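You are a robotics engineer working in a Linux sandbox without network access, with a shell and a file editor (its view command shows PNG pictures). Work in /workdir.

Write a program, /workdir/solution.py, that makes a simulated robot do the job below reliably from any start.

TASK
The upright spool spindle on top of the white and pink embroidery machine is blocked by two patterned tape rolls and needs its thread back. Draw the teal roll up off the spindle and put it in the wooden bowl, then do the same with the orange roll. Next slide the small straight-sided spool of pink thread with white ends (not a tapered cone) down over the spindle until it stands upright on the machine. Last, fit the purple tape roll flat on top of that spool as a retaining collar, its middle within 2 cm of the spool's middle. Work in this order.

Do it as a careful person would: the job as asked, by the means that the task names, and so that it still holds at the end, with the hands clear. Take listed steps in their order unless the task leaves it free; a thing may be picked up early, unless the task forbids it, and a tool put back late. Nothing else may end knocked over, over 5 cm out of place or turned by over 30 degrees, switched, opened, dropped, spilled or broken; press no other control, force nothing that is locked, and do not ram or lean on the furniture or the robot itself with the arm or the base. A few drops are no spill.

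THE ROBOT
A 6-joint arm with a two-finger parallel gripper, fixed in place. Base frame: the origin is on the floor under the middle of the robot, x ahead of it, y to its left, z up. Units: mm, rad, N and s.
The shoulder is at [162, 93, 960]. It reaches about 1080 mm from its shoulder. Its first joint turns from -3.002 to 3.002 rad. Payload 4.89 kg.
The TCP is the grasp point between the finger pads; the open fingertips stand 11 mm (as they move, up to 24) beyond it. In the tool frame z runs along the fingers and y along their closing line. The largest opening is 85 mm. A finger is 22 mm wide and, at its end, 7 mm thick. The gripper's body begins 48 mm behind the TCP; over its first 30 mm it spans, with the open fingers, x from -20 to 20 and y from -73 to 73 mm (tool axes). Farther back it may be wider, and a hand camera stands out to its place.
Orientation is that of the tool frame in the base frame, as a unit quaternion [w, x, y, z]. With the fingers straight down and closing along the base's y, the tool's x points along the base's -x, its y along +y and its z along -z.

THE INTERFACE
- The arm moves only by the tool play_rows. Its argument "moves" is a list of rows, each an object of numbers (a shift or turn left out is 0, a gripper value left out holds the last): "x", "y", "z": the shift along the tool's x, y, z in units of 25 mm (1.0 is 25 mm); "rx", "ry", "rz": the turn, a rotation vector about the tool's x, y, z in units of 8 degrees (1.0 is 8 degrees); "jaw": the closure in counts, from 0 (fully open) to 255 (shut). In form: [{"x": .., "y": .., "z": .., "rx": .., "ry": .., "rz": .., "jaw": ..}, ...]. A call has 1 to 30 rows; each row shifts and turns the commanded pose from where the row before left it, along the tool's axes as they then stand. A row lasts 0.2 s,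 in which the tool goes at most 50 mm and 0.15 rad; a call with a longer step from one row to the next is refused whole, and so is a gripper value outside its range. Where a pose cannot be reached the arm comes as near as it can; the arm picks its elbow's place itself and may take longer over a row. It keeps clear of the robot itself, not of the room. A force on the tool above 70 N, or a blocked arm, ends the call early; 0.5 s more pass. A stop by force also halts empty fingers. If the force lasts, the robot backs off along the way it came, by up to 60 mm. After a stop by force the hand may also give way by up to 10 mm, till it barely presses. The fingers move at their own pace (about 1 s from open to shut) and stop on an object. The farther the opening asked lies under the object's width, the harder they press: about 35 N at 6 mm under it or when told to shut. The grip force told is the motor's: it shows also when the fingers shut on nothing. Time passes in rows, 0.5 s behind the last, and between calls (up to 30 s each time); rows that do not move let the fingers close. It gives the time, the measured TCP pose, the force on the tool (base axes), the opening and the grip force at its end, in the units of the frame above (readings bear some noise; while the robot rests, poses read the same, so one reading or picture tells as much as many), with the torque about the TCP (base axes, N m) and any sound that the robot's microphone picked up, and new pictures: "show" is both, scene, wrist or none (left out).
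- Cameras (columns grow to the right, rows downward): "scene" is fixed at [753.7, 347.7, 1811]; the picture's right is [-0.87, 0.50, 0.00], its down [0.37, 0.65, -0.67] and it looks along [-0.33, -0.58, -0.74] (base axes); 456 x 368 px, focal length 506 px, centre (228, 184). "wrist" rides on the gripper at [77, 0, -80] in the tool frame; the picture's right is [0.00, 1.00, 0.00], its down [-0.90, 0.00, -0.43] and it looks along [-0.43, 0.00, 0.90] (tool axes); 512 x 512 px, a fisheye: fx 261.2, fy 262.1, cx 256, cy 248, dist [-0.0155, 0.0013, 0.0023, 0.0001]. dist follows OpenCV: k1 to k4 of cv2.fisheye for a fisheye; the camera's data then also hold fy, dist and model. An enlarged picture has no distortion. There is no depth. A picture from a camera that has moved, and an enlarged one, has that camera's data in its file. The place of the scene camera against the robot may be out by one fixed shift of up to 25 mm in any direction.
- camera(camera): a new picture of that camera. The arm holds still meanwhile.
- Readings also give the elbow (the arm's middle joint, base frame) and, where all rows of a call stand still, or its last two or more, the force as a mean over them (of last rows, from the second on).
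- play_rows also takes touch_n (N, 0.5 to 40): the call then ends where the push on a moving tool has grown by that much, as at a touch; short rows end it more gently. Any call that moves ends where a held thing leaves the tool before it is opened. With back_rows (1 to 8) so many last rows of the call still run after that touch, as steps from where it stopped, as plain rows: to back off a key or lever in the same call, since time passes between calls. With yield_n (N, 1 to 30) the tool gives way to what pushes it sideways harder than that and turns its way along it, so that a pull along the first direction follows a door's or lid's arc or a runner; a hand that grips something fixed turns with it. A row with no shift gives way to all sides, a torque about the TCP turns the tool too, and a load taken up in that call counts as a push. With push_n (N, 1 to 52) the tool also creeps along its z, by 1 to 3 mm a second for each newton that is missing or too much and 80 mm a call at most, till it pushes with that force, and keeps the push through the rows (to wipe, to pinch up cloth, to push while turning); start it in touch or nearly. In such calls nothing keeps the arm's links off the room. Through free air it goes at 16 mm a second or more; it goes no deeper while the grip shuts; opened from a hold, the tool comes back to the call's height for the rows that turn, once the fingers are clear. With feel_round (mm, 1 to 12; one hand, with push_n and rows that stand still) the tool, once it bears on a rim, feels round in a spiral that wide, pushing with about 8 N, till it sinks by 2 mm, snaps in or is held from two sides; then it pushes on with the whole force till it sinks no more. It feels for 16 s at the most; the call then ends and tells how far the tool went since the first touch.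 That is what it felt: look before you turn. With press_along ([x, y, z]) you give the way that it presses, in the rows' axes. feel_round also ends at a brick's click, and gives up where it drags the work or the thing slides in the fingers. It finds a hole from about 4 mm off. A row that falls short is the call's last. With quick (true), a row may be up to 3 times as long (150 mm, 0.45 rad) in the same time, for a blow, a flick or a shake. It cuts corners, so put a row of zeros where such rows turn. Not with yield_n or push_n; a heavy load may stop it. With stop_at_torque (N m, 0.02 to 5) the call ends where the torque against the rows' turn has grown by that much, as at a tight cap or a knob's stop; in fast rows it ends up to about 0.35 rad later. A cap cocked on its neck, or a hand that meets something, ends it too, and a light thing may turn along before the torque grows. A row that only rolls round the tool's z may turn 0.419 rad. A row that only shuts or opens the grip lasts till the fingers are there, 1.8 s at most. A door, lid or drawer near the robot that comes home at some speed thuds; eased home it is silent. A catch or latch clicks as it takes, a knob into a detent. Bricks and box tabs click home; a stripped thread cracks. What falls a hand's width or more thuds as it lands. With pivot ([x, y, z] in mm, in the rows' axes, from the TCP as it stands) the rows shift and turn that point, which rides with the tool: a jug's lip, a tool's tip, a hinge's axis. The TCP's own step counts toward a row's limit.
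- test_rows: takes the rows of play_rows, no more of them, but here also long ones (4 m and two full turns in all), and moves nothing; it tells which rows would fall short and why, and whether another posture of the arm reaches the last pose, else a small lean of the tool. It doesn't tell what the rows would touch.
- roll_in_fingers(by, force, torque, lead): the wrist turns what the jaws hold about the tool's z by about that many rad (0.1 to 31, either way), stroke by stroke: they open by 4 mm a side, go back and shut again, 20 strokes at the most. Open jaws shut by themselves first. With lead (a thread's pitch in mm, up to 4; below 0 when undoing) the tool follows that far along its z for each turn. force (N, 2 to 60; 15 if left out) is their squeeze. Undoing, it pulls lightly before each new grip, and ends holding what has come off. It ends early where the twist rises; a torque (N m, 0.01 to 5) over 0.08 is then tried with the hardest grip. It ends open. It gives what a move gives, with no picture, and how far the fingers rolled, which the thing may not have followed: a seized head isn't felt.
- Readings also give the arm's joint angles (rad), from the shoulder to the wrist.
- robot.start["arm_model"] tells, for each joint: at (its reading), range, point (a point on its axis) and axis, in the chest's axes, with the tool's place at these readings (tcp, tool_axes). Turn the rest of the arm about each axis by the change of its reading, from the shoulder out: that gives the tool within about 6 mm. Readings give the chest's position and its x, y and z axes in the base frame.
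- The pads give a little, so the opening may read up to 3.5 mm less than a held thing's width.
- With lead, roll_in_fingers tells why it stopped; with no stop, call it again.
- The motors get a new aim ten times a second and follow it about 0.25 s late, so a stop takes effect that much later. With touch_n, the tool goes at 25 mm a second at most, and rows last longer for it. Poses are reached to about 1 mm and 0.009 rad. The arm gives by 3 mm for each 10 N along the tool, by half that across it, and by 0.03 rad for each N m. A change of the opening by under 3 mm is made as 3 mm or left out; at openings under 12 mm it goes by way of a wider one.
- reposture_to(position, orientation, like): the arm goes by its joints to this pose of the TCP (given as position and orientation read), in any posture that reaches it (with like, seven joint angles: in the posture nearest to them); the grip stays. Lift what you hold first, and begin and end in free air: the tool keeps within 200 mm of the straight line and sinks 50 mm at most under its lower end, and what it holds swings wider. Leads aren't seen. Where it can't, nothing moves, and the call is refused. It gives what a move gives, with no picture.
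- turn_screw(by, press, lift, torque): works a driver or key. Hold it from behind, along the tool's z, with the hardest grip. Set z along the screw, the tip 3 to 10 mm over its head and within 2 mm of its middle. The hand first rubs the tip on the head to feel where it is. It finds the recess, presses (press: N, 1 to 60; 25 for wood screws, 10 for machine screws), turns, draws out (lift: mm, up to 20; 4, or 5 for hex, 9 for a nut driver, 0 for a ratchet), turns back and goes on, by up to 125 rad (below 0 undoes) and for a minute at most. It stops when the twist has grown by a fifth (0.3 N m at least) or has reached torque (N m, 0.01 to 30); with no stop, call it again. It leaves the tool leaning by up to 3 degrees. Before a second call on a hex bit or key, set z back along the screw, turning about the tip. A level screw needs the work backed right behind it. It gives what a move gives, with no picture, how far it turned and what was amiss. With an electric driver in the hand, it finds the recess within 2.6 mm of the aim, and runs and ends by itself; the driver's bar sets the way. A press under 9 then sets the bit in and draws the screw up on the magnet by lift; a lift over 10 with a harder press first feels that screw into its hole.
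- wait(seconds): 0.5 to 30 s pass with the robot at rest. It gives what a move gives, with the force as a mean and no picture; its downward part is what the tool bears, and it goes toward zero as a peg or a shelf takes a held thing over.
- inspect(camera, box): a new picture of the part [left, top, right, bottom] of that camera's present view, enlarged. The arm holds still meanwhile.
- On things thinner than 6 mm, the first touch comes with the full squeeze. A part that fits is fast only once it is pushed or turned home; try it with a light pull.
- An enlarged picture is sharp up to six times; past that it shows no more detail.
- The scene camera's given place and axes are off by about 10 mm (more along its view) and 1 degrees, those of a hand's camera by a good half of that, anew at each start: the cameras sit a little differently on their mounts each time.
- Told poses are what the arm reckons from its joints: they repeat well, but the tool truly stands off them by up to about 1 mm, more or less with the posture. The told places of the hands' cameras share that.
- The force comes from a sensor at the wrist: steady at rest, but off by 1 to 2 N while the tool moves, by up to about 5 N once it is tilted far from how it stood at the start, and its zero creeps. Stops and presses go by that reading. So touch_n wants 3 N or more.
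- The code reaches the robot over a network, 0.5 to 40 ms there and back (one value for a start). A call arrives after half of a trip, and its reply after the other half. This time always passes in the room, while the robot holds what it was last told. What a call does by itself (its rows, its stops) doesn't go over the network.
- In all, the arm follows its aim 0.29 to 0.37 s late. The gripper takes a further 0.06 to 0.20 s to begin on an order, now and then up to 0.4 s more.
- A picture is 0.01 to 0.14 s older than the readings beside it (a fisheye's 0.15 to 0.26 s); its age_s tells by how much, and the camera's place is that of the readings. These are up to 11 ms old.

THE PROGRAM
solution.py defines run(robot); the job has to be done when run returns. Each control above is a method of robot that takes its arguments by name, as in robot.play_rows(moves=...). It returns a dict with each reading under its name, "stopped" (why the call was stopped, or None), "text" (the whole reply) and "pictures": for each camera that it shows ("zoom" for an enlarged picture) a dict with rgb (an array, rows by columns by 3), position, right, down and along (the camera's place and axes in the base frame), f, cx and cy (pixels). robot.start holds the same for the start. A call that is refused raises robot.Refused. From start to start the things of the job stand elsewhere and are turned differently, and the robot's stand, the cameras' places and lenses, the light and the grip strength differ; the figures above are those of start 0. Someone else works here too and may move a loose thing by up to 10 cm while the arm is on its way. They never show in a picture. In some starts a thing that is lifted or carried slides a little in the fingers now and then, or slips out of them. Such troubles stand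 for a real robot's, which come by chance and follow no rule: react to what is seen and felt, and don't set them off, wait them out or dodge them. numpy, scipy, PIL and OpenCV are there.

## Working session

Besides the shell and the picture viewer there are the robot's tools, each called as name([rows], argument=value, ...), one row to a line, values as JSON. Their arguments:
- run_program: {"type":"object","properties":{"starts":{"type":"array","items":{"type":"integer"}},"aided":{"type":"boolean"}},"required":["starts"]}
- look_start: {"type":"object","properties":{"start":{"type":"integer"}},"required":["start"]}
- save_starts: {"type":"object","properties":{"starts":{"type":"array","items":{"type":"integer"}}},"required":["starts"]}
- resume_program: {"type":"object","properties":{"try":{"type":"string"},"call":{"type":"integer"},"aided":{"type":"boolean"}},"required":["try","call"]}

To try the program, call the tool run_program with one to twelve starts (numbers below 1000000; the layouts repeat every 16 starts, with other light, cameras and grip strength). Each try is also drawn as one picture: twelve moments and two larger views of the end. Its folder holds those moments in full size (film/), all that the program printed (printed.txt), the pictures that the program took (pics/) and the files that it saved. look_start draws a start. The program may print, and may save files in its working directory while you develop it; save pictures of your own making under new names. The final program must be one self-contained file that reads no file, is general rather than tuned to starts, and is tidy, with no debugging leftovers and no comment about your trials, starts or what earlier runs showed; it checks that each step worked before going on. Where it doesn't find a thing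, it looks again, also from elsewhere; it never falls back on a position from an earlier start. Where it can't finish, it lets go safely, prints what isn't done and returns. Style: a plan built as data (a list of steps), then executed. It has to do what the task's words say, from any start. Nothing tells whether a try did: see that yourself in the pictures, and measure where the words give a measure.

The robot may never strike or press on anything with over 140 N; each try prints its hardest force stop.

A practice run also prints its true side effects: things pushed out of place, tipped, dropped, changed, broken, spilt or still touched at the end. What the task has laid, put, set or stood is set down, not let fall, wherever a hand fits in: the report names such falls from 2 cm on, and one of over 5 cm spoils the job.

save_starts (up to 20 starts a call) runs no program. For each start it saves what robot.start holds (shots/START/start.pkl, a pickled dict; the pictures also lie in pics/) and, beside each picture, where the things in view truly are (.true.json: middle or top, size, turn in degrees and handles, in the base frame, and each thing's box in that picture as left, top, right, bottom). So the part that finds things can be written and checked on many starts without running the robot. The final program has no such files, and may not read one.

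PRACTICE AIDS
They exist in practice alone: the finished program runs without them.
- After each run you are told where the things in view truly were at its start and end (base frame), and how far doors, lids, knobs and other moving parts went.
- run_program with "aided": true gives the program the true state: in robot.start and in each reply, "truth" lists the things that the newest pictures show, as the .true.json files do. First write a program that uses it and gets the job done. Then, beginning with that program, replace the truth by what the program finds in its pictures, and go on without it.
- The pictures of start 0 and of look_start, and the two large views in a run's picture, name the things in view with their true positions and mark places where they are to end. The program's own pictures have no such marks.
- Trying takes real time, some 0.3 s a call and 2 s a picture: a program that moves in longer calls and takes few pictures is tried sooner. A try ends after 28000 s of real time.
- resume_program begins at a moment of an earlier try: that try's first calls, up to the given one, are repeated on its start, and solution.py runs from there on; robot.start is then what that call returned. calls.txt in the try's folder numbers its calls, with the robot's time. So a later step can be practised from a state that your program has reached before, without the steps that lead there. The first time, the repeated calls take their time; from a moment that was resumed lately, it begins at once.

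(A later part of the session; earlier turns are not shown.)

```bash
cd /workdir && sed -n 420,880p solution.py
```

```text
    start = np.concatenate([np.zeros(6), np.median([place for _, place in sightings], 0), [0]])
    result = least_squares(misfit, start, loss="soft_l1", f_scale=0.5, x_scale="jac")
    return result.x[:6], result.x[6:9], np.abs(result.fun[8:]).max()


# ------------------------------------------------------- clearance and routes

# One pose of the TCP, or many of them stacked.
Pose = namedtuple("Pose", "place axes")

# Boxes round the machine and its surroundings, from the foot of the spindle.
BENCH_BOX = ((-290, -1500, -1200), (370, 260, -MACHINE_HEIGHT))
MACHINE_BOXES = [
    ((-258, -120, -275), (54, 255, -224)),  # bed
    ((-290, -105, -275), (-255, -65, -225)),  # power switch
    ((-80, -120, -225), (54, -20, -24)),  # column
    ((-58, -60, -170), (46, 215, 0)),  # arm
    ((-48, -143, -103), (28, -115, -27)),  # handwheel
    ((364, -1500, -275), (500, 260, 900)),  # wall
    ((330, -235, -275), (370, -145, -70)),  # plug
    ((178, -1500, 235), (370, 260, 340)),  # shelf
    ((240, -1500, 160), (370, 260, 235)),  # its brackets
]
# Boxes and upright cylinders (x, y, radius, bottom, top) round the yarn winder,
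# from the place on the bench under the middle of its disc.
WINDER_BOXES = [
    ((-62, -130, 0), (58, 80, 52)),  # base
    ((-30, -260, 0), (30, -80, 170)),  # crank
    ((55, -10, 0), (295, 50, 15)),  # plank
    ((50, 52, 45), (95, 72, 130)),  # yarn guide
    ((85, 40, 110), (140, 66, 215)),  # yarn
]
WINDER_CYLINDERS = [(0, 0, 57, 0, 62), (0, 0, 18, 0, 135), (270, 20, 12, 0, 210), (270, 20, 143, 197, 280)]

FIRST_AXIS = np.array([60.0, 0.0, 960.0])
UPPER_ARM, FOREARM = 425.0, 392.0
TOOL_LENGTH, WRIST_LINK, WRIST_OFFSET = 242.0, 100.0, 134.0
HOVER = 75.0


def hand_axes(yaw=0.0, lean=0.0, side=0.0):
    """Fingers down, turned by yaw; lean tips the hand's top away from the camera."""
    angles = np.stack(np.broadcast_arrays(yaw, 180.0 + lean, side), -1)
    return Rotation.from_euler("ZYX", angles, degrees=True).as_matrix()


def fingertip_reach(opening):
    """How far the fingertips stand beyond the TCP; the fingers swing on links."""
    return np.sqrt(57.2 ** 2 - (opening / 2 - 5) ** 2) - 32.5


def hand_spheres(opening):
    """Spheres (x, y, z, radius) that fill the hand, in tool axes."""
    tip, half = fingertip_reach(opening), opening / 2
    quarter = [(7.5, half + 3.5, tip - 3.5, 3.5), (4.5, half + 6.5, tip - 14, 6.5),
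               (4.5, half + 6.5, tip - 30, 6.5), (6, half + 11, tip - 48, 8),
               (6, half + 25, tip - 53, 8), (8, half / 2 + 45, -55, 10), (10, 63, -76, 11)]
    fingers = [(x * sx, y * sy, z, r) for x, y, z, r in quarter for sx in (-1, 1) for sy in (-1, 1)]
    body = [(0, 20, -78, 26), (0, -20, -78, 26), (0, 0, -125, 44), (0, 0, -160, 43), (0, 0, -195, 43),
            (0, 0, -230, 46), (0, 0, -258, 46)]
    camera = [(82, 0, -100, 21), (55, 0, -118, 13), (-43, 0, -92, 19), (-43, 0, -110, 19)]
    return np.array(fingers + body + camera, float)


def held_spheres(thing, grip):
    """Spheres that fill a held thing, in tool axes."""
    radius = min(thing.radius, thing.height / 2)
    ring = grip.middle + (thing.radius - radius) * round_about(grip.axis[None], 10)[0]
    middles = np.vstack([ring + end * (thing.height / 2 - radius) * grip.axis for end in (-1, 1)])
    return np.column_stack([middles, np.full(len(middles), radius + 1)])


def arm_spheres(places, axes):
    """Middles of spheres along the wrist and forearm, and whether each pose is in reach."""
    wrist = places - TOOL_LENGTH * axes[..., 2] - FIRST_AXIS
    distance = length(wrist[:, :2])
    pan = np.arctan2(wrist[:, 1], wrist[:, 0]) - np.arcsin(np.minimum(WRIST_OFFSET / distance, 1))
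    sideways = np.stack([-np.sin(pan), np.cos(pan), 0 * pan], 1)
    link = unit(np.cross(axes[..., 2], sideways))
    middle_joint = wrist - WRIST_LINK * link
    first_joint = middle_joint - WRIST_OFFSET * sideways
    stretch = length(first_joint)[:, None]
    along = (stretch ** 2 + UPPER_ARM ** 2 - FOREARM ** 2) / (2 * stretch)
    rise = np.sqrt(np.maximum(UPPER_ARM ** 2 - along ** 2, 0))
    elbow = unit(first_joint) * along + np.cross(unit(first_joint), sideways) * rise
    middles = [wrist - reach * link for reach in (40, 80, 115)]
    middles += [middle_joint - reach * sideways for reach in (45, 90, 140)]
    middles += [first_joint + share * (elbow - first_joint) for share in (0.15, 0.3, 0.45, 0.6)]
    in_reach = (stretch[:, 0] < UPPER_ARM + FOREARM - 6) & (distance > 220) & ((axes[..., 0] * link).sum(1) < 0.94)
    return np.stack(middles, 1) + FIRST_AXIS, in_reach


def box_distance(points, low, high):
    gap = np.maximum(low - points, points - high)
    return length(np.maximum(gap, 0)) + np.minimum(gap.max(-1), 0)


def cylinder_distance(points, x, y, radius, bottom, top):
    flat = np.stack([np.hypot(points[..., 0] - x, points[..., 1] - y), points[..., 2]], -1)
    return box_distance(flat, np.array([-radius, bottom]), np.array([radius, top]))


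def bowl_distance(points, middle):
    """The distance to the bowl's conical wall."""
    flat = np.stack([level_distance(points, middle), points[..., 2] - middle[2]], -1)
    rim, wall = np.array([62.5, 1.0]), np.array([-26.0, -45.0])
    share = np.clip((flat - rim) @ wall / (wall @ wall), 0, 1)
    return length(flat - rim - share[..., None] * wall) - 2


def thing_distance(points, thing, fit):
    along = (points - fit.middle) @ fit.axis
    across = length(points - fit.middle - along[..., None] * fit.axis)
    half = np.array([thing.radius, thing.height / 2])
    return box_distance(np.stack([across, along], -1), -half, half)


def shifted(pose, offset):
    return Pose(pose.place + offset, pose.axes)


def backed_off(pose, distance):
    return shifted(pose, -distance * pose.axes[..., 2])


def between(start, goal, count):
    """The poses along the straight way from one pose to another."""
    shares = np.linspace(0, 1, count + 1)[:, None]
    twist = Rotation.from_matrix(start.axes.T @ goal.axes).as_rotvec()
    return Pose(start.place + shares * (goal.place - start.place), start.axes @ turn(shares * twist))


def turn_angle(start, goal):
    return np.arccos(np.clip(((start.axes * goal.axes).sum((-1, -2)) - 1) / 2, -1, 1))


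def way_length(start, goal):
    return length(goal.place - start.place) + 150 * turn_angle(start, goal)


def toward(start, goal, distance):
    """The pose that far from the start on the straight way to the goal."""
    places, axes = between(start, goal, max(1, round(way_length(start, goal) / distance)))
    return Pose(places[1], axes[1])


class Room:
    """What stands where, as far as it has been seen, and poses that the arm could not get to."""

    def __init__(self, foot):
        self.foot = foot
        self.seen = {}
        self.barred = []

    @property
    def bench(self):
        return self.foot[2] - MACHINE_HEIGHT

    def on_spindle(self, thing, over=0.0):
        """The place of a thing that stands round the spindle, that high over its foot."""
        return Fit(self.foot + UP * (over + thing.height / 2))

    def within_range(self, place):
        """Whether a thing that the arm could fetch may have its middle there."""
        return self.bench < place[2] < self.foot[2] + 100 and level_distance(place, FIRST_AXIS) < 1000

    def in_bowl(self, place):
        rim = self.seen[BOWL].middle
        return level_distance(place, rim) < 0.6 * BOWL.radius and place[2] < rim[2]

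    def fixture_distance(self, points):
        distances = [box_distance(points - self.foot, *np.array(box)) for box in MACHINE_BOXES]
        if WINDER in self.seen:
            local = points - np.append(self.seen[WINDER].middle[:2], self.bench)
            distances += [box_distance(local, *np.array(box)) for box in WINDER_BOXES]
            distances += [cylinder_distance(local, *cylinder) for cylinder in WINDER_CYLINDERS]
        return np.min(distances, 0)

    def bench_distance(self, points):
        return box_distance(points - self.foot, *np.array(BENCH_BOX))

    def loose_distance(self, points, ignore):
        distances = [thing_distance(points, SPINDLE, self.on_spindle(SPINDLE))]
        distances += [bowl_distance(points, fit.middle) if thing is BOWL else thing_distance(points, thing, fit)
                      for thing, fit in self.seen.items() if thing not in (WINDER, ignore)]
        return np.min(distances, 0)

    def distances(self, points, ignore):
        """The points' distances to fixtures, to loose things and to the bench."""
        fixtures, loose = self.fixture_distance(points), self.loose_distance(points, ignore)
        return np.array([fixtures, loose, self.bench_distance(points)])

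    def gaps(self, poses, spheres, ignore=None):
        """For each pose the robot's gaps to fixtures, loose things and the bench; -1000 if out of reach."""
        places, axes = poses.place.reshape(-1, 3), poses.axes.reshape(-1, 3, 3)
        links, in_reach = arm_spheres(places, axes)
        for pose in self.barred:
            in_reach &= way_length(pose, Pose(places, axes)) > 20
        points = np.concatenate([places[:, None] + spheres[:, :3] @ axes.transpose(0, 2, 1), links], 1)
        radii = np.append(spheres[:, 3], np.full(links.shape[1], 46.0))
        return np.where(in_reach, (self.distances(points, ignore) - radii).min(2), -1000.0).T

    def cheapest(self, poses, costs, openings, ignore=None):
        """The pose with the least cost and crowding, counting the way in along the fingers."""
        stations = [(opening, 0) for opening in openings] + [(max(openings), back) for back in (20, 45, HOVER)]
        total = np.full(len(costs), np.inf)
        for part in np.array_split(np.argsort(costs, kind="stable"), len(costs) // 300 + 1):
            if costs[part[0]] > total.min():
                break
            batch = Pose(poses.place[part], poses.axes[part])
            gaps = np.min([self.gaps(backed_off(batch, back), hand_spheres(opening), ignore)
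                           for opening, back in stations], 0)
            crowding = 0.15 * np.maximum(25 - gaps[:, 0], 0) ** 2 + 0.4 * np.maximum(10 - gaps[:, 1], 0) ** 2
            total[part] = np.where((gaps > [1.0, 0.0, 2.0]).all(1), costs[part] + crowding, np.inf)
        if not np.isfinite(total.min()):
            raise NoRoom("there is no room for the hand")
        return Pose(poses.place[total.argmin()], poses.axes[total.argmin()])

    def route(self, start, goal, spheres, margin=20):
        """The poses to pass on a short, clear way to the goal (A*, edges checked lazily)."""
        vias = self.foot + grid([-300, -200, -100, 0, 90], [-360, -290, -230, -120, 0], [-160, -60, 40, 110])
        near = [pose.place + offset for pose in (start, goal)
                for offset in (30 * UP, 80 * UP, -60 * pose.axes[:, 2], [-50, 50, 10])]
        nodes = [start, goal] + [Pose(place, axes) for place in np.vstack([near, vias])
                                 for axes in (start.axes, goal.axes, hand_axes())]
        gaps = self.gaps(Pose(*map(np.array, zip(*nodes))), spheres).min(1)
        if gaps[1] < 0:
            raise Trouble("there is no room for the hand at its goal")

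        def clear(a, b):
            count = int(way_length(nodes[a], nodes[b]) / 10) + 1
            along = self.gaps(between(nodes[a], nodes[b], count), spheres).min(1)
            steps = np.arange(count + 1)
            needed = np.minimum(margin, np.minimum(gaps[a] + 1.5 * steps, gaps[b] + 1.5 * steps[::-1]) - 1.5)
            return (along >= needed).all()

        usable = [1] + [i for i in range(2, len(nodes)) if gaps[i] > margin]
        remaining = {i: way_length(nodes[i], goal) for i in usable}
        queue, ways = [(0.0, 0.0, 0, 0)], {}
        for _ in range(6000):
            if not queue:
                break
            _, cost, node, parent = heapq.heappop(queue)
            if node in ways or (node != 0 and not clear(parent, node)):
                continue
            ways[node] = ways.get(parent, []) + [nodes[node]]
            if node == 1:
                return ways[1][1:]
            for other in usable:
                if other not in ways:
                    further = cost + way_length(nodes[node], nodes[other]) + 40
                    heapq.heappush(queue, (further + 1.5 * remaining[other], further, other, node))
        if margin > 5:
            return self.route(start, goal, spheres, margin / 2)
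        raise Trouble("there is no clear way for the arm")


# ---------------------------------------------------------------- arm and eye

class Arm:
    """Straight moves and the gripper, in terms of poses in the base frame."""

    def __init__(self, robot):
        self.robot = robot
        self.reading = robot.start

    @property
    def pose(self):
        return pose_of(self.reading)

    @property
    def opening(self):
        return self.reading["opening"]

    def go(self, goal, step=30.0, **options):
        """Goes straight to the goal; tells whether it got there without being stopped."""
        start = self.pose
        count = int(max(length(goal.place - start.place) / step, turn_angle(start, goal) / 0.11)) + 1
        places, axes = between(start, goal, count)
        rows = []
        for i in range(count):
            shift = axes[i].T @ (places[i + 1] - places[i]) / 25
            twist = Rotation.from_matrix(axes[i].T @ axes[i + 1]).as_rotvec(degrees=True) / 8
            rows.append(dict(zip(("x", "y", "z", "rx", "ry", "rz"), map(float, (*shift, *twist)))))
        for first in range(0, count, 30):
            self.reading = self.robot.play_rows(moves=rows[first:first + 30], **options)
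            if self.reading["stopped"]:
                return False
        return length(self.pose.place - goal.place) < 6

    def creep(self, goal, force):
        """Goes slowly and stops at a touch; tells whether it touched."""
        return not self.go(goal, step=3.0, touch_n=force)

    def feel_down(self, force):
        """Feels round for a hole under what is held, and pushes it down as far as it goes."""
        down = [float(value) for value in -UP @ self.pose.axes]
        self.reading = self.robot.play_rows(moves=[{"z": 0}] * 3, push_n=force, feel_round=4, press_along=down)

    def settle(self, goal):
        """Corrects the pose until it lies within the arm's finest step of the goal."""
        for _ in range(4):
            if level_distance(self.pose.place, goal.place) < 0.55 and way_length(self.pose, goal) < 3:
                break
            self.go(goal, step=15.0)

    def rest(self, seconds=0.5):
        self.reading = self.robot.wait(seconds=seconds)

    def open_to(self, width):
        """Sets the opening; 0 grips what is between the fingers."""
        closure = float(np.clip(round(255 * (1 - width / 85.3)), 0, 255))
        self.reading = self.robot.play_rows(moves=[{"jaw": closure}])


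def pose_of(reading):
    w, x, y, z = reading["orientation"]
    return Pose(np.array(reading["position"], float), Rotation.from_quat([x, y, z, w]).as_matrix())


class Eye:
    """Takes pictures with the hand's camera, once the arm is at rest."""

    def __init__(self, arm):
        self.arm = arm
        self.robot = arm.robot
        self.mounting = np.zeros(6)
        self.gains = np.ones(3)

    def picture(self):
        self.arm.rest()
        return View(self.robot.camera(camera="wrist")["pictures"]["wrist"], self.mounting, self.gains)

    def camera_now(self):
        pose, start = self.arm.pose, pose_of(self.robot.start)
        picture = dict(self.robot.start["pictures"]["wrist"])
        rotation = pose.axes @ start.axes.T
        picture["position"] = pose.place + rotation @ (picture["position"] - start.place)
        picture.update({name: rotation @ picture[name] for name in ("right", "down", "along")})
        return Camera(picture, self.mounting)

    def zoom(self, point, half):
        """An enlarged view of what lies within half mm of the point."""
        self.arm.rest()
        camera = self.camera_now()
        height, width = self.robot.start["pictures"]["wrist"]["rgb"].shape[:2]
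        half = np.clip(half * camera.pixels_per_mm(point), 43, 170)
        middle = np.clip(camera.project(point), half, [width - half, height - half])
        box = [int(value) for value in (*(middle - half), *(middle + half))]
        return View(self.robot.inspect(camera="wrist", box=box)["pictures"]["zoom"], self.mounting, self.gains)

    def examine(self, thing, guess, search=12.0, depth=12.0):
        """The fit of a thing that lies about as guessed, or None."""
        view = self.zoom(guess.middle, 32 + search)
        step = max(search / 12, 1.0)
        fit = fit_thing(view, thing, around_sight(view, guess.middle, search, depth, step), guess.axis, step)
        return fit if recognised(view, thing, fit, 0.55) else None

    def identify(self, thing, place):
        """The fit of a thing near the place, whichever way it lies, or None."""
        view = self.zoom(place, 50)
        fit = fit_thing(view, thing, around_sight(view, place, 20, 36, 2.0), UP, 2.0)
        if fit.quality < 0.85:
            middles = around_sight(view, place, 15, 18, 3.0)
            fit = best_of([fit, fit_thing(view, thing, middles, hemisphere(140), 3.0, tries=8)])
        return fit if recognised(view, thing, fit, 0.7) else None


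# ------------------------------------------------------------------------ job

# Poses (place, yaw, lean) to look from: for the machine in the base frame, for
# the bench from the spindle's foot and for calibrating from the teal roll.
MACHINE_LOOKS = [((470, -40, 1400), 0, -28), ((470, 140, 1400), 0, -28), ((440, -260, 1400), 0, -28),
                 ((470, 0, 1400), 40, -15), ((470, -100, 1400), -40, -15)]
BENCH_LOOKS = [((-130, -280, 60), 0, 0), ((-20, -270, 40), 0, -10), ((-230, -230, 0), 0, -10),
               ((-170, 20, 80), 0, 0), ((-20, 0, 120), 0, -10), ((60, -260, -60), 0, -10),
               ((-130, -300, -20), -70, 10), ((-130, -260, -20), 70, 10), ((-160, -480, 70), 0, 0),
               ((-260, 60, -80), 0, -25), ((120, -240, -80), 80, -10)]
CALIBRATION_LOOKS = [((-15, 45, 102), 0, 0), ((-35, -45, 102), 0, 0), ((0, 0, 62), 80, 0), ((0, 0, 62), -80, 0),
                     ((0, 0, 62), 0, 0)]


def poses_from(origin, looks):
    return [Pose(origin + np.array(place, float), hand_axes(yaw, lean)) for place, yaw, lean in looks]


def slant_of(axis):
    """The lean of the hand at which a held axis, given in tool axes, stands upright."""
    return (np.degrees(np.arctan2(axis[0], -axis[2])) + 90) % 180 - 90


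def slanted(slants):
    return np.stack([np.sin(np.radians(slants)), 0 * slants, -np.cos(np.radians(slants))], -1)


class Job:
    """The steps of the job, and what they know about the room and the hand."""

    def __init__(self, robot):
        self.arm = Arm(robot)
        self.eye = Eye(self.arm)
        self.room = None
        self.held = None  # the thing in the fingers
        self.grip = None  # how it sits there, in tool axes
        self.way_out = None  # the pose to return to from a tight place
        self.first_look = 0  # where a search of the bench begins

    # ----- looking

    def spot_bowl(self, view):
        fit = fit_bowl(view, self.room.foot + [35, -340, BOWL.height - MACHINE_HEIGHT], (295, 220))
        return fit if fit.quality > 0.2 else None

    def spot_winder(self, view):
        for pixel, _ in view.blobs(RED)[:3]:
            middles = view.at_height(pixel, self.room.bench + WINDER.height) + grid(span(20, 2), span(20, 2), [0])
            fit = fit_thing(view, WINDER, middles, UP, 2.0, shifts=LEVEL, tilts=())
            if recognised(view, WINDER, fit, 0.55):
                return fit
        return None

    def candidates(self, view, thing):
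        """Places where patches of colour suggest that the thing lies, the likeliest first."""
        room, found = self.room, []
        for rank, colour in enumerate(thing.cues):
            for pixel, area in view.blobs(colour)[:20]:
                points = view.eye + np.arange(60, 800, 3.0)[:, None] * view.ray(pixel)
                landed = room.distances(points, thing).min(0) < 5 + thing.height / 3
                place = points[landed.argmax()]
                size = area / (view.pixels_per_mm(place) * thing.radius) ** 2 / np.pi
                if landed.any() and 0.12 < size < 2.5 and room.within_range(place):
                    found.append((abs(np.log(size)) + 0.5 * rank, place))
        return [place for _, place in sorted(found, key=lambda entry: entry[0])]

    def spot(self, view, thing):
        """The fit of a thing that can be made out from where the hand is, or None."""
        if thing in (BOWL, WINDER):
            return self.spot_bowl(view) if thing is BOWL else self.spot_winder(view)
        fits = (self.eye.identify(thing, place) for place in self.candidates(view, thing)[:4])
        return next((fit for fit in fits if fit is not None and self.room.within_range(fit.middle)), None)

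    def find(self, *things):
        """Looks over the bench, from one place after another, until all the things are found."""
        seen, looks = self.room.seen, poses_from(self.room.foot, BENCH_LOOKS)
        for pose in looks[self.first_look:] + looks[:self.first_look]:
            missing = [thing for thing in things if thing not in seen]
            if missing and self.room.gaps(pose, self.spheres()).min() > 8:
                self.travel(pose)
                view = self.eye.picture()
                fits = {thing: self.spot(view, thing) for thing in missing}
                seen.update({thing: fit for thing, fit in fits.items() if fit is not None})
        if any(thing not in seen for thing in things):
            raise Trouble("cannot find the " + " or the ".join(thing.name for thing in things if thing not in seen))

    def glance(self, view, but):
        """Takes note of things on the bench that have been moved, so that the hand keeps clear of them."""
        seen = self.room.seen
        if but is not BOWL and BOWL in seen:
            seen[BOWL] = self.spot_bowl(view) or seen[BOWL]
        for thing in (SPOOL, PURPLE):
```

```bash
cd /workdir && sed -n 880,1320p solution.py
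```

```text
        for thing in (SPOOL, PURPLE):
            if thing is but or thing not in seen or seen[thing].middle[2] > self.room.bench + 100:
                continue
            shifts = [(level_distance(place, seen[thing].middle), place) for place in self.candidates(view, thing)]
            if all(shift > 20 for shift, _ in shifts):
                fits = (self.eye.identify(thing, place) for shift, place in shifts if shift < 130)
                seen[thing] = next((fit for fit in fits if fit is not None and fit.quality > 0.8), seen[thing])

    def visit(self, thing, choose):
        """Hovers over a thing until it is seen to be there; returns the pose that choose() gives for it."""
        seen = self.room.seen
        self.find(thing)
        for _ in range(5):
            self.travel(backed_off(choose(), HOVER))
            if self.held is not None:
                self.look_at_held()
            view, expected = self.eye.picture(), seen[thing]
            if self.arm.pose.place[2] < self.room.foot[2]:
                self.glance(view, but=thing)
            fit = self.spot_bowl(view) if thing is BOWL else self.eye.examine(thing, expected)
            if fit is None:
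                print(f"  the {thing.name} does not show where it was")
                del seen[thing]
                self.find(thing)
            else:
                seen[thing] = fit
            if length(seen[thing].middle - expected.middle) < 10:
                goal = choose()
                self.travel(backed_off(goal, HOVER))
                return goal
        raise Trouble(f"cannot get a steady view of the {thing.name}")

    def look_at_held(self):
        """Measures how the held thing sits in the fingers, in which it may have slid or turned."""
        view = self.eye.zoom(self.held_fit().middle, 40)
        self.check_hold()
        place, axes = self.arm.pose
        fits = []
        for reach, turning in ((3, 0), (18, 45)):
            middles = self.grip.middle + grid(span(reach, 1.5), [0], span(reach, 1.5))
            slants = slanted(slant_of(self.grip.axis) + span(turning, 5))
            fits.append(fit_thing(view, self.held, place + middles @ axes.T, slants @ axes.T, 1.5, tilts=axes[:, 1]))
            if fits[0].quality > 0.72:
                break
        if best_of(fits).quality > 0.5:
            self.take_grip(best_of(fits))

    def take_grip(self, fit):
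        place, axes = self.arm.pose
        self.grip = Fit((fit.middle - place) @ axes, slanted(slant_of(fit.axis @ axes)), fit.quality)

    def held_fit(self):
        place, axes = self.arm.pose
        return Fit(place + axes @ self.grip.middle, axes @ self.grip.axis, self.grip.quality)

    # ----- moving

    def spheres(self):
        hand = hand_spheres(self.arm.opening)
        return hand if self.held is None else np.vstack([hand, held_spheres(self.held, self.grip)])

    def check_hold(self):
        thing = self.held
        if thing is not None and self.arm.opening < 1.5 * thing.radius:
            self.held = None
            self.arm.rest(2.0)
            raise Trouble(f"the {thing.name} slipped out of the fingers")

    def move(self, goal, step=30.0):
        """Goes straight to the goal. If the arm is stopped, it backs away and that way is barred."""
        start = self.arm.pose
        if self.arm.go(goal, step):
            return self.check_hold()
        self.arm.rest()
        self.check_hold()
        stop = self.arm.pose
        if way_length(stop, goal) < 6:
            return
        if self.room is not None and goal is not self.way_out:
            self.room.barred.append(toward(stop, goal, 20))
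            self.arm.go(toward(stop, start, 25), step=10.0)
        raise Trouble("the arm was stopped on its way")

    def creep(self, goal, force):
        """Goes slowly until a touch; returns by how much the goal was missed."""
        if self.arm.creep(goal, force):
            self.arm.rest()
        self.check_hold()
        return length(self.arm.pose.place - goal.place)

    def come_out(self):
        if self.way_out is not None:
            try:
                self.move(self.way_out, step=12.0)
            finally:
                self.way_out = None

    def travel(self, goal):
        self.come_out()
        if way_length(self.arm.pose, goal) > 3:
            for pose in self.room.route(self.arm.pose, goal, self.spheres()):
                self.move(pose)

    # ----- taking

    def choose_grasp(self, thing, opening):
        """A pose with the fingers on either side of the thing, as near as may be along its axis."""
        fit, width = self.room.seen[thing], 2 * thing.radius
        axis = fit.axis * np.sign(fit.axis[2] + 1e-9)
        heading, tilt = np.degrees(np.arctan2(axis[1], axis[0])), tilt_of(axis)
        ends = [(0, 0)] if tilt < 8 else [(heading, tilt)] if tilt < 60 else [(heading, tilt), (heading, tilt - 180)]
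        deepest = thing.height / 2 - (7 if thing is SPOOL else 3)
        yaw, lean, shy = grid(np.arange(-180, 180, 10), span(90, 10), np.arange(4) * (4 if thing is SPOOL else 2)).T
        frames = Rotation.from_euler("ZY", ends, degrees=True).as_matrix()
        axes = np.vstack([frame @ hand_axes(yaw, lean) for frame in frames])
        lean, shy = np.tile(np.abs(lean), len(ends)), np.tile(shy, len(ends))
        places = fit.middle + (deepest - shy - fingertip_reach(width))[:, None] * axes[..., 2]
        awkward = np.degrees(turn_angle(Pose(places, axes), Pose(places, hand_axes())))
        costs = 1.5 * lean + 0.05 * awkward + 0.04 * np.maximum(tilt_of(axes[..., 2]) - 35, 0) ** 2
        costs += shy * (2 if thing is SPOOL else 10)
        usable = (axes[:, 2, 2] < -0.45) & (lean <= tilt + 31) & ((awkward < 100) | (tilt > 8))
        return self.room.cheapest(Pose(places[usable], axes[usable]), costs[usable], (width, opening), thing)

    def pick(self, thing):
        """Grips the thing and lifts it; if it is on the spindle, it is drawn straight up."""
        if self.held is thing:
            return
        width = 2 * thing.radius
        opening = width + 15
        self.come_out()
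        self.arm.open_to(opening)
        try:
            grasp = self.visit(thing, lambda: self.choose_grasp(thing, opening))
        except NoRoom:
            self.first_look = (self.first_look + 1) % len(BENCH_LOOKS)
            del self.room.seen[thing]
            raise
        expected = self.room.seen[thing]
        self.way_out = self.arm.pose
        if self.creep(grasp, force=5.0) > 5:
            self.room.barred.append(grasp)
            raise Trouble(f"the fingers met something on their way to the {thing.name}")
        fit = self.eye.examine(thing, expected, search=8.0, depth=6.0)
        if fit is None or level_distance(fit.middle, expected.middle) > 6:
            raise Trouble(f"the {thing.name} is not between the fingers")
        self.arm.open_to(0)
        if not 0.8 * width < self.arm.opening < width + 4:
            self.arm.open_to(opening)
            self.room.barred.append(grasp)
            raise Trouble(f"the fingers did not close on the {thing.name}")
        self.held = thing
        self.take_grip(fit)
        self.grip.middle[1] = 0
        del self.room.seen[thing]
        if level_distance(fit.middle, self.room.foot) < 25:
            self.way_out = shifted(grasp, HOVER * UP)
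        self.come_out()
        self.look_at_held()

    def pick_upright(self, thing):
        """Picks the thing, and takes it anew from the bench until it sits straight in the fingers."""
        for _ in range(4):
            self.pick(thing)
            if abs(slant_of(self.grip.axis)) < 15:
                return
            self.put_on_bench()
        raise Trouble(f"cannot get an upright hold of the {thing.name}")

    # ----- setting down

    def resting_poses(self, floors, axes):
        """Poses with these axes in which the held thing touches down over these points, and its tilts."""
        tilts = tilt_of(axes @ self.grip.axis)
        heights = self.held.radius * np.sin(np.radians(tilts)) + self.held.height / 2 * np.cos(np.radians(tilts))
        return Pose(floors + heights[:, None] * UP - axes @ self.grip.middle, axes), tilts

    def choose_bowl_pose(self):
        """A pose with the held roll on the bowl's floor, or on the roll that lies there, leaning only as needed."""
        floor = self.room.bench + BOWL_FLOOR + (TEAL.height if self.held is ORANGE else 0)
        yaw, lean, side, gap = grid(span(90, 15), span(52, 4), [0, -8, 8], [0, 5, 10, 18]).T
        floors = np.append(self.room.seen[BOWL].middle[:2], floor) + gap[:, None] * UP
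        poses, tilts = self.resting_poses(floors, hand_axes(yaw, lean, side))
        costs = 0.05 * np.abs(yaw) + 0.6 * tilts + 0.3 * np.abs(side) + 4 * gap + 10 * np.maximum(np.abs(lean) - 36, 0)
        return self.room.cheapest(poses, costs, (2 * self.held.radius + 7,))

    def choose_bench_pose(self):
        """A pose with the held thing on a free part of the bench: upright if it can be, else on its side."""
        spots = self.room.foot + grid(np.arange(-200, 121, 20), np.arange(-440, -159, 20), [-MACHINE_HEIGHT])
        over = Pose(spots + 15 * UP, np.broadcast_to(hand_axes(), (len(spots), 3, 3)))
        free = np.minimum(self.room.gaps(over, hand_spheres(65))[:, :2].min(1), 60)
        if BOWL in self.room.seen:
            free[level_distance(spots, self.room.seen[BOWL].middle) < 100] = 0
        leans = slant_of(self.grip.axis) + np.array([0, -90, 90])
        spot, yaw, lean, gap = grid(np.argsort(-free)[:20], span(150, 30), leans[np.abs(leans) < 66], [0, 4, 8]).T
        poses, tilts = self.resting_poses(spots[spot.astype(int)] + gap[:, None] * UP, hand_axes(yaw, lean))
        costs = 0.05 * np.abs(yaw) + 2 * tilts + gap * (15 if self.held is SPOOL else 4) - free[spot.astype(int)]
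        costs += 0.02 * way_length(self.arm.pose, poses)
        return self.room.cheapest(poses, costs, (2 * self.held.radius + 14,))

    def touch_down(self, goal):
        """Lowers the held thing from where it hovers until it rests at the goal."""
        self.way_out = self.arm.pose
        if self.creep(shifted(goal, -3 * UP), force=3.0) > 16:
            self.room.barred.append(goal)
            raise Trouble(f"the {self.held.name} met something on its way down")

    def release(self, spread):
        """Opens the fingers by that much more than the thing's width and draws them back."""
        thing = self.held
        self.room.seen[thing], self.held = self.held_fit(), None
        self.arm.open_to(2 * thing.radius + spread)
        self.arm.rest()
        self.way_out = backed_off(self.arm.pose, HOVER)
        self.come_out()

    def put_on_bench(self):
        self.travel(backed_off(self.choose_bench_pose(), HOVER))
        self.look_at_held()
        self.glance(self.eye.picture(), but=None)
        goal = self.choose_bench_pose()
        self.travel(backed_off(goal, HOVER))
        self.touch_down(goal)
        self.release(spread=14)

    def upright_over(self, place):
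        """The pose in which the held thing stands upright with the middle of its underside at the place."""
        axes = hand_axes(0, slant_of(self.grip.axis))
        return Pose(place + UP * self.held.height / 2 - axes @ self.grip.middle, axes)

    def miss(self, place):
        """How far the middle of the held thing's underside is from the place."""
        fit = self.held_fit()
        return fit.middle - fit.axis * self.held.height / 2 - place

    def line_up(self, place):
        """Brings the held thing upright over the place, until a fresh look agrees."""
        for _ in range(4):
            self.arm.settle(self.upright_over(place))
            self.look_at_held()
            if length(self.miss(place)[:2]) < 0.9 and tilt_of(self.held_fit().axis) < 1.5:
                break

    def lower_over_spindle(self, seat):
        """Lowers the held thing over the spindle until it rests on the seat, and lets go."""
        thing = self.held
        entry = np.append(seat[:2], self.room.foot[2] + SPINDLE.height + 6)
        self.travel(self.upright_over(entry + 15 * UP))
        self.look_at_held()
        for _ in range(3):
            self.line_up(entry)
            self.way_out = self.arm.pose
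            self.creep(self.upright_over(seat - 4 * UP), force=4.0)
            self.look_at_held()
            if thing is SPOOL and self.miss(seat)[2] > 2.5:
                self.arm.feel_down(force=8.0)
                self.look_at_held()
            miss = self.miss(seat)
            if abs(miss[2]) < 2.5 and length(miss[:2]) < 2.5 and tilt_of(self.held_fit().axis) < 4:
                return self.release(spread=14)
            print(f"  the {thing.name} is off its seat by {np.round(miss, 1)}")
            self.way_out = shifted(self.arm.pose, -self.miss(entry)[2] * UP)
            self.come_out()
            self.look_at_held()
        self.put_on_bench()
        raise Trouble(f"the {thing.name} does not go down onto its seat")

    def check_on_spindle(self, thing, over):
        """Checks that the thing sits level round the spindle, that high over its foot."""
        expected = self.room.on_spindle(thing, over)
        fit = self.eye.examine(thing, expected)
        if fit is None:
            del self.room.seen[thing]
            raise Trouble(f"cannot see the {thing.name} on the spindle")
        self.room.seen[thing] = fit
        off, high = level_distance(fit.middle, expected.middle), fit.middle[2] - expected.middle[2]
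        if off > 6 or abs(high) > 4 or tilt_of(fit.axis) > 5:
            raise Trouble(f"the {thing.name} does not sit properly")
        print(f"  it sits {off:.1f} mm off the spindle's axis, tilted by {tilt_of(fit.axis):.1f} degrees")

    # ----- steps

    def find_machine(self):
        """Finds the teal roll, and with it the spindle that it is on."""
        self.arm.open_to(85.3)
        for pose in poses_from(np.zeros(3), MACHINE_LOOKS):
            self.arm.go(Pose(pose.place, hand_axes()))
            self.arm.go(pose)
            view = self.eye.picture()
            self.eye.gains = self.eye.gains * view.white_gains()
            for ray in [ray for pixel, _ in view.blobs(TEAL.cues[0])[:8] if (ray := view.ray(pixel))[2] < -0.25]:
                close = self.eye.zoom(view.eye + 400 * ray, 55)
                rays = ray + grid(span(0.05, 0.005), span(0.05, 0.005)) @ round_about(ray[None], 4)[0, :2]
                middles = view.eye + (np.geomspace(200, 800, 40)[:, None, None] * rays).reshape(-1, 3)
                fit = fit_thing(close, TEAL, middles, UP, 2.5, tilts=())
                if recognised(close, TEAL, fit, 0.75):
                    self.room = Room(fit.middle - UP * (ORANGE.height + TEAL.height / 2))
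                    return
        raise Trouble("cannot find the teal roll")

    def sight_teal(self, middle, search):
        """A view of the teal roll and the place where it shows the roll, in a list; empty if it does not."""
        view = self.eye.zoom(middle, 30 + search)
        fit = fit_thing(view, TEAL, around_sight(view, middle, search, search, search / 12), UP, search / 12, tilts=())
        return [(view, fit.middle)] if recognised(view, TEAL, fit, 0.6) else []

    def feel_teal(self, middle):
        """The height of the teal roll's middle, from a light touch on its top."""
        self.arm.open_to(34)
        over = Pose(middle + UP * (TEAL.height / 2 + fingertip_reach(self.arm.opening)), hand_axes())
        self.move(shifted(over, 24 * UP), step=15.0)
        touched = self.arm.creep(shifted(over, -24 * UP), force=3.0)
        height = middle[2] + self.arm.pose.place[2] - over.place[2]
        self.move(shifted(self.arm.pose, 15 * UP))
        self.arm.open_to(70)
        if not touched:
            raise Trouble("did not feel the teal roll")
        return height

    def calibrate_camera(self):
        """Finds how the camera sits on its mount, from views of the teal roll and its felt height."""
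        middle = self.room.on_spindle(TEAL, ORANGE.height).middle
        self.arm.open_to(85.3)
        self.move(Pose(middle + [-80, 0, 130], hand_axes(0, -10)))
        for view, middle in self.sight_teal(middle, 36):
            self.eye.gains = self.eye.gains * view.white_gains()
            break
        else:
            self.find_machine()
            raise Trouble("lost sight of the teal roll")
        sightings = []
        for pose in poses_from(middle, CALIBRATION_LOOKS):
            self.move(pose)
            sightings += self.sight_teal(middle, 24)
        if len(sightings) < 4:
            raise Trouble("too few clear views of the teal roll")
        self.eye.mounting, middle, _ = calibrate(sightings)
        middle[2] = self.feel_teal(middle)
        self.move(Pose(middle + 12 * UP, hand_axes()), step=15.0)
        sightings += self.sight_teal(middle, 18)
        self.move(Pose(middle + 82 * UP, hand_axes()))
        self.eye.mounting, middle, misfit = calibrate(sightings, middle[2])
        if misfit > 2:
            raise Trouble("the views of the teal roll disagree")
        self.room.foot = middle - UP * (ORANGE.height + TEAL.height / 2)
        self.room.seen.update({TEAL: Fit(middle), ORANGE: self.room.on_spindle(ORANGE)})

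    def survey_bench(self):
        self.find(WINDER, BOWL, SPOOL, PURPLE)

    def put_in_bowl(self, roll):
        seen = self.room.seen
        if self.held is None:
            self.find(roll, BOWL)
            if self.room.in_bowl(seen[roll].middle):
                print(f"  the {roll.name} already lies in the bowl")
                del seen[roll]
                return
        self.pick(roll)
        self.touch_down(self.visit(BOWL, self.choose_bowl_pose))
        seen[BOWL] = self.spot_bowl(self.eye.picture()) or seen[BOWL]
        self.check_hold()
        if level_distance(self.held_fit().middle, seen[BOWL].middle) > 20:
            raise Trouble("the bowl has been moved")
        self.release(spread=7)
        view = self.eye.picture()
        seen[BOWL] = self.spot_bowl(view) or seen[BOWL]
        del seen[roll]
        if area_in_bowl(view, roll, seen[BOWL]) < 60:
            raise Trouble(f"cannot see the {roll.name} in the bowl")

    def measure_spindle(self):
        """Finds the axis of the bare spindle from three sides."""
        middle, views = self.room.on_spindle(SPINDLE).middle, []
        for yaw in (-70, 70, 0):
            self.travel(Pose(middle + 58 * UP, hand_axes(yaw)))
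            views.append(self.eye.zoom(middle, 32))
        fit = fit_spindle(views, middle)
        if fit.quality < 0.35:
            raise Trouble("cannot see the bare spindle")
        self.room.foot = fit.middle - UP * SPINDLE.height / 2

    def mount_spool(self):
        self.pick_upright(SPOOL)
        self.lower_over_spindle(self.room.foot)
        self.check_on_spindle(SPOOL, over=0.0)

    def fit_collar(self):
        self.pick_upright(PURPLE)
        self.lower_over_spindle(np.append(self.room.seen[SPOOL].middle[:2], self.room.foot[2] + SPOOL.height))
        self.check_on_spindle(PURPLE, over=SPOOL.height)

    def withdraw(self):
        """Sets down what is still held and takes the hand away from everything."""
        if self.held is not None:
            self.put_on_bench()
        if self.room is not None:
            self.travel(Pose(self.room.foot + [-200, -120, 130], hand_axes()))


# ----------------------------------------------------------------------- plan

Step = namedtuple("Step", "title action arguments", defaults=[()])

PLAN = [
    Step("find the machine", Job.find_machine),
    Step("calibrate the hand's camera", Job.calibrate_camera),
    Step("find the things on the bench", Job.survey_bench),
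    Step("put the teal roll in the bowl", Job.put_in_bowl, (TEAL,)),
    Step("put the orange roll in the bowl", Job.put_in_bowl, (ORANGE,)),
    Step("measure the bare spindle", Job.measure_spindle),
    Step("slide the pink spool onto the spindle", Job.mount_spool),
    Step("fit the purple roll on top of the spool", Job.fit_collar),
]
LAST_STEP = Step("let go and take the hand away", Job.withdraw)
ATTEMPTS = 6


def carry_out(job, step):
    """Tries a step until its own checks pass; tells whether they did."""
    print(step.title)
    if job.room is not None:
        job.room.barred.clear()
    for _ in range(ATTEMPTS):
        try:
            step.action(job, *step.arguments)
            return True
        except (Trouble, job.arm.robot.Refused) as trouble:
            print(f"  {trouble}")
    return False


def run(robot):
    job, left = Job(robot), list(PLAN)
    try:
        while left and carry_out(job, left[0]):
            left.pop(0)
    finally:
        if not carry_out(job, LAST_STEP):
            left.append(LAST_STEP)
        print("NOT DONE: " + "; ".join(step.title for step in left) if left else "all done")
```

View /workdir/runs/016_start111/film.png

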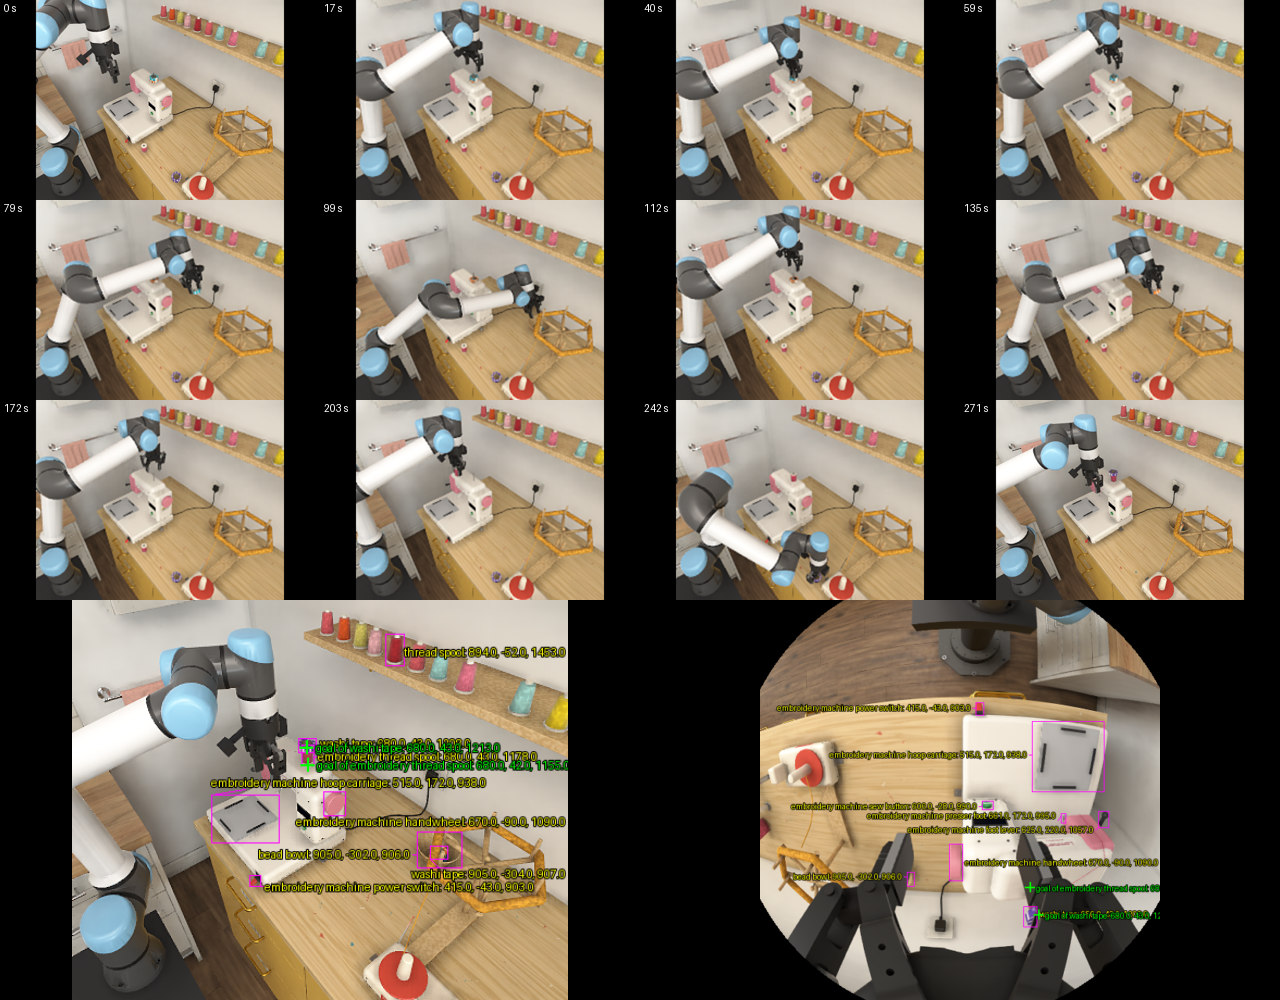

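View /workdir/runs/016_start107/film.png

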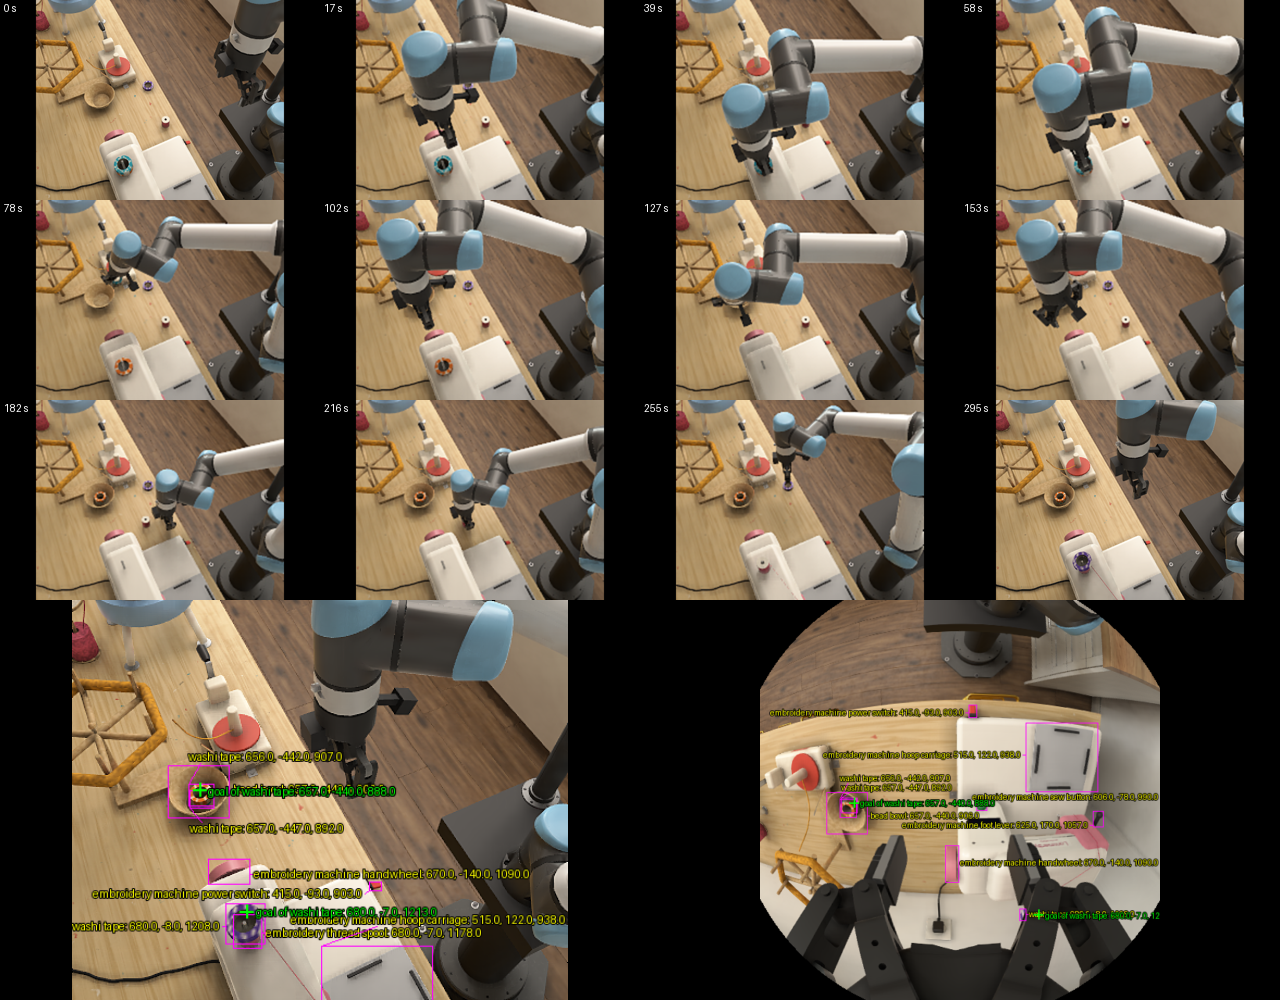

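```bash
cd /workdir && ls runs/016_start111 runs/016_start111/pics | head -120; cat runs/016_start107/calls.txt | cut -c1-200 | sed -n 95,150p
```

```text
runs/016_start111:
calls.txt
film
film.png
pics
printed.txt
solution.py

runs/016_start111/pics:
000_scene.json
000_scene.png
000_wrist.json
000_wrist.png
006_wrist.json
006_wrist.png
008_zoom.json
008_zoom.png
013_zoom.json
013_zoom.png
016_zoom.json
016_zoom.png
020_zoom.json
020_zoom.png
023_zoom.json
023_zoom.png
027_zoom.json
027_zoom.png
031_zoom.json
031_zoom.png
040_zoom.json
040_zoom.png
045_wrist.json
045_wrist.png
048_zoom.json
048_zoom.png
050_zoom.json
050_zoom.png
055_wrist.json
055_wrist.png
057_zoom.json
057_zoom.png
061_zoom.json
061_zoom.png
066_zoom.json
066_zoom.png
072_zoom.json
072_zoom.png
075_wrist.json
075_wrist.png
081_wrist.json
081_wrist.png
087_wrist.json
087_wrist.png
096_wrist.json
096_wrist.png
098_zoom.json
098_zoom.png
102_zoom.json
102_zoom.png
107_zoom.json
107_zoom.png
114_zoom.json
114_zoom.png
116_wrist.json
116_wrist.png
120_wrist.json
120_wrist.png
125_wrist.json
125_wrist.png
131_zoom.json
131_zoom.png
135_zoom.json
135_zoom.png
138_zoom.json
138_zoom.png
144_wrist.json
144_wrist.png
146_zoom.json
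146_zoom.png
150_zoom.json
150_zoom.png
154_zoom.json
154_zoom.png
159_zoom.json
159_zoom.png
162_zoom.json
162_zoom.png
167_zoom.json
167_zoom.png
172_zoom.json
172_zoom.png
178_wrist.json
178_wrist.png
180_zoom.json
180_zoom.png
184_zoom.json
184_zoom.png
188_zoom.json
188_zoom.png
193_zoom.json
193_zoom.png
196_zoom.json
196_zoom.png
200_zoom.json
200_zoom.png
205_zoom.json
205_zoom.png
95 143.0 s wait
96 143.0 s camera
97 144.5 s play_rows
98 145.5 s wait
99 147.6 s play_rows
100 148.6 s wait
101 148.6 s camera
102 152.5 s play_rows
103 154.3 s play_rows
104 155.3 s wait
105 155.3 s inspect
106 160.7 s play_rows
107 161.7 s wait
108 161.7 s inspect
109 164.8 s play_rows
110 165.8 s wait
111 165.8 s inspect
112 167.3 s play_rows
113 169.1 s play_rows
114 172.0 s play_rows
115 173.0 s wait
116 173.0 s camera
117 174.5 s wait
118 174.5 s inspect
119 176.6 s play_rows
120 182.5 s play_rows
121 183.5 s wait
122 183.5 s inspect
123 186.4 s play_rows
124 187.3 s play_rows
125 188.4 s wait
126 188.4 s camera
127 190.0 s wait
128 190.0 s inspect
129 193.3 s play_rows
130 194.4 s wait
131 194.4 s camera
132 195.4 s wait
133 195.4 s inspect
134 201.6 s wait
135 201.6 s inspect
136 205.1 s play_rows
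137 206.1 s wait
138 206.1 s camera
139 207.5 s wait
140 207.5 s inspect
141 209.7 s play_rows
142 215.3 s play_rows
143 216.3 s wait
144 216.4 s inspect
145 218.6 s play_rows
146 220.7 s play_rows
147 221.7 s wait
148 221.7 s inspect
149 225.7 s play_rows
150 227.2 s play_rows
```

```bash
cd /workdir && python -c "
from PIL import Image
ims=[Image.open(f'runs/016_start111/pics/{n}_wrist.png').convert('RGB').resize((640,640)) for n in ('087','116','125')]
m=Image.new('RGB',(1920,640))
for i,im in enumerate(ims): m.paste(im,(640*i,0))
m.save('check111.png')"
```

```text
(no output)
```

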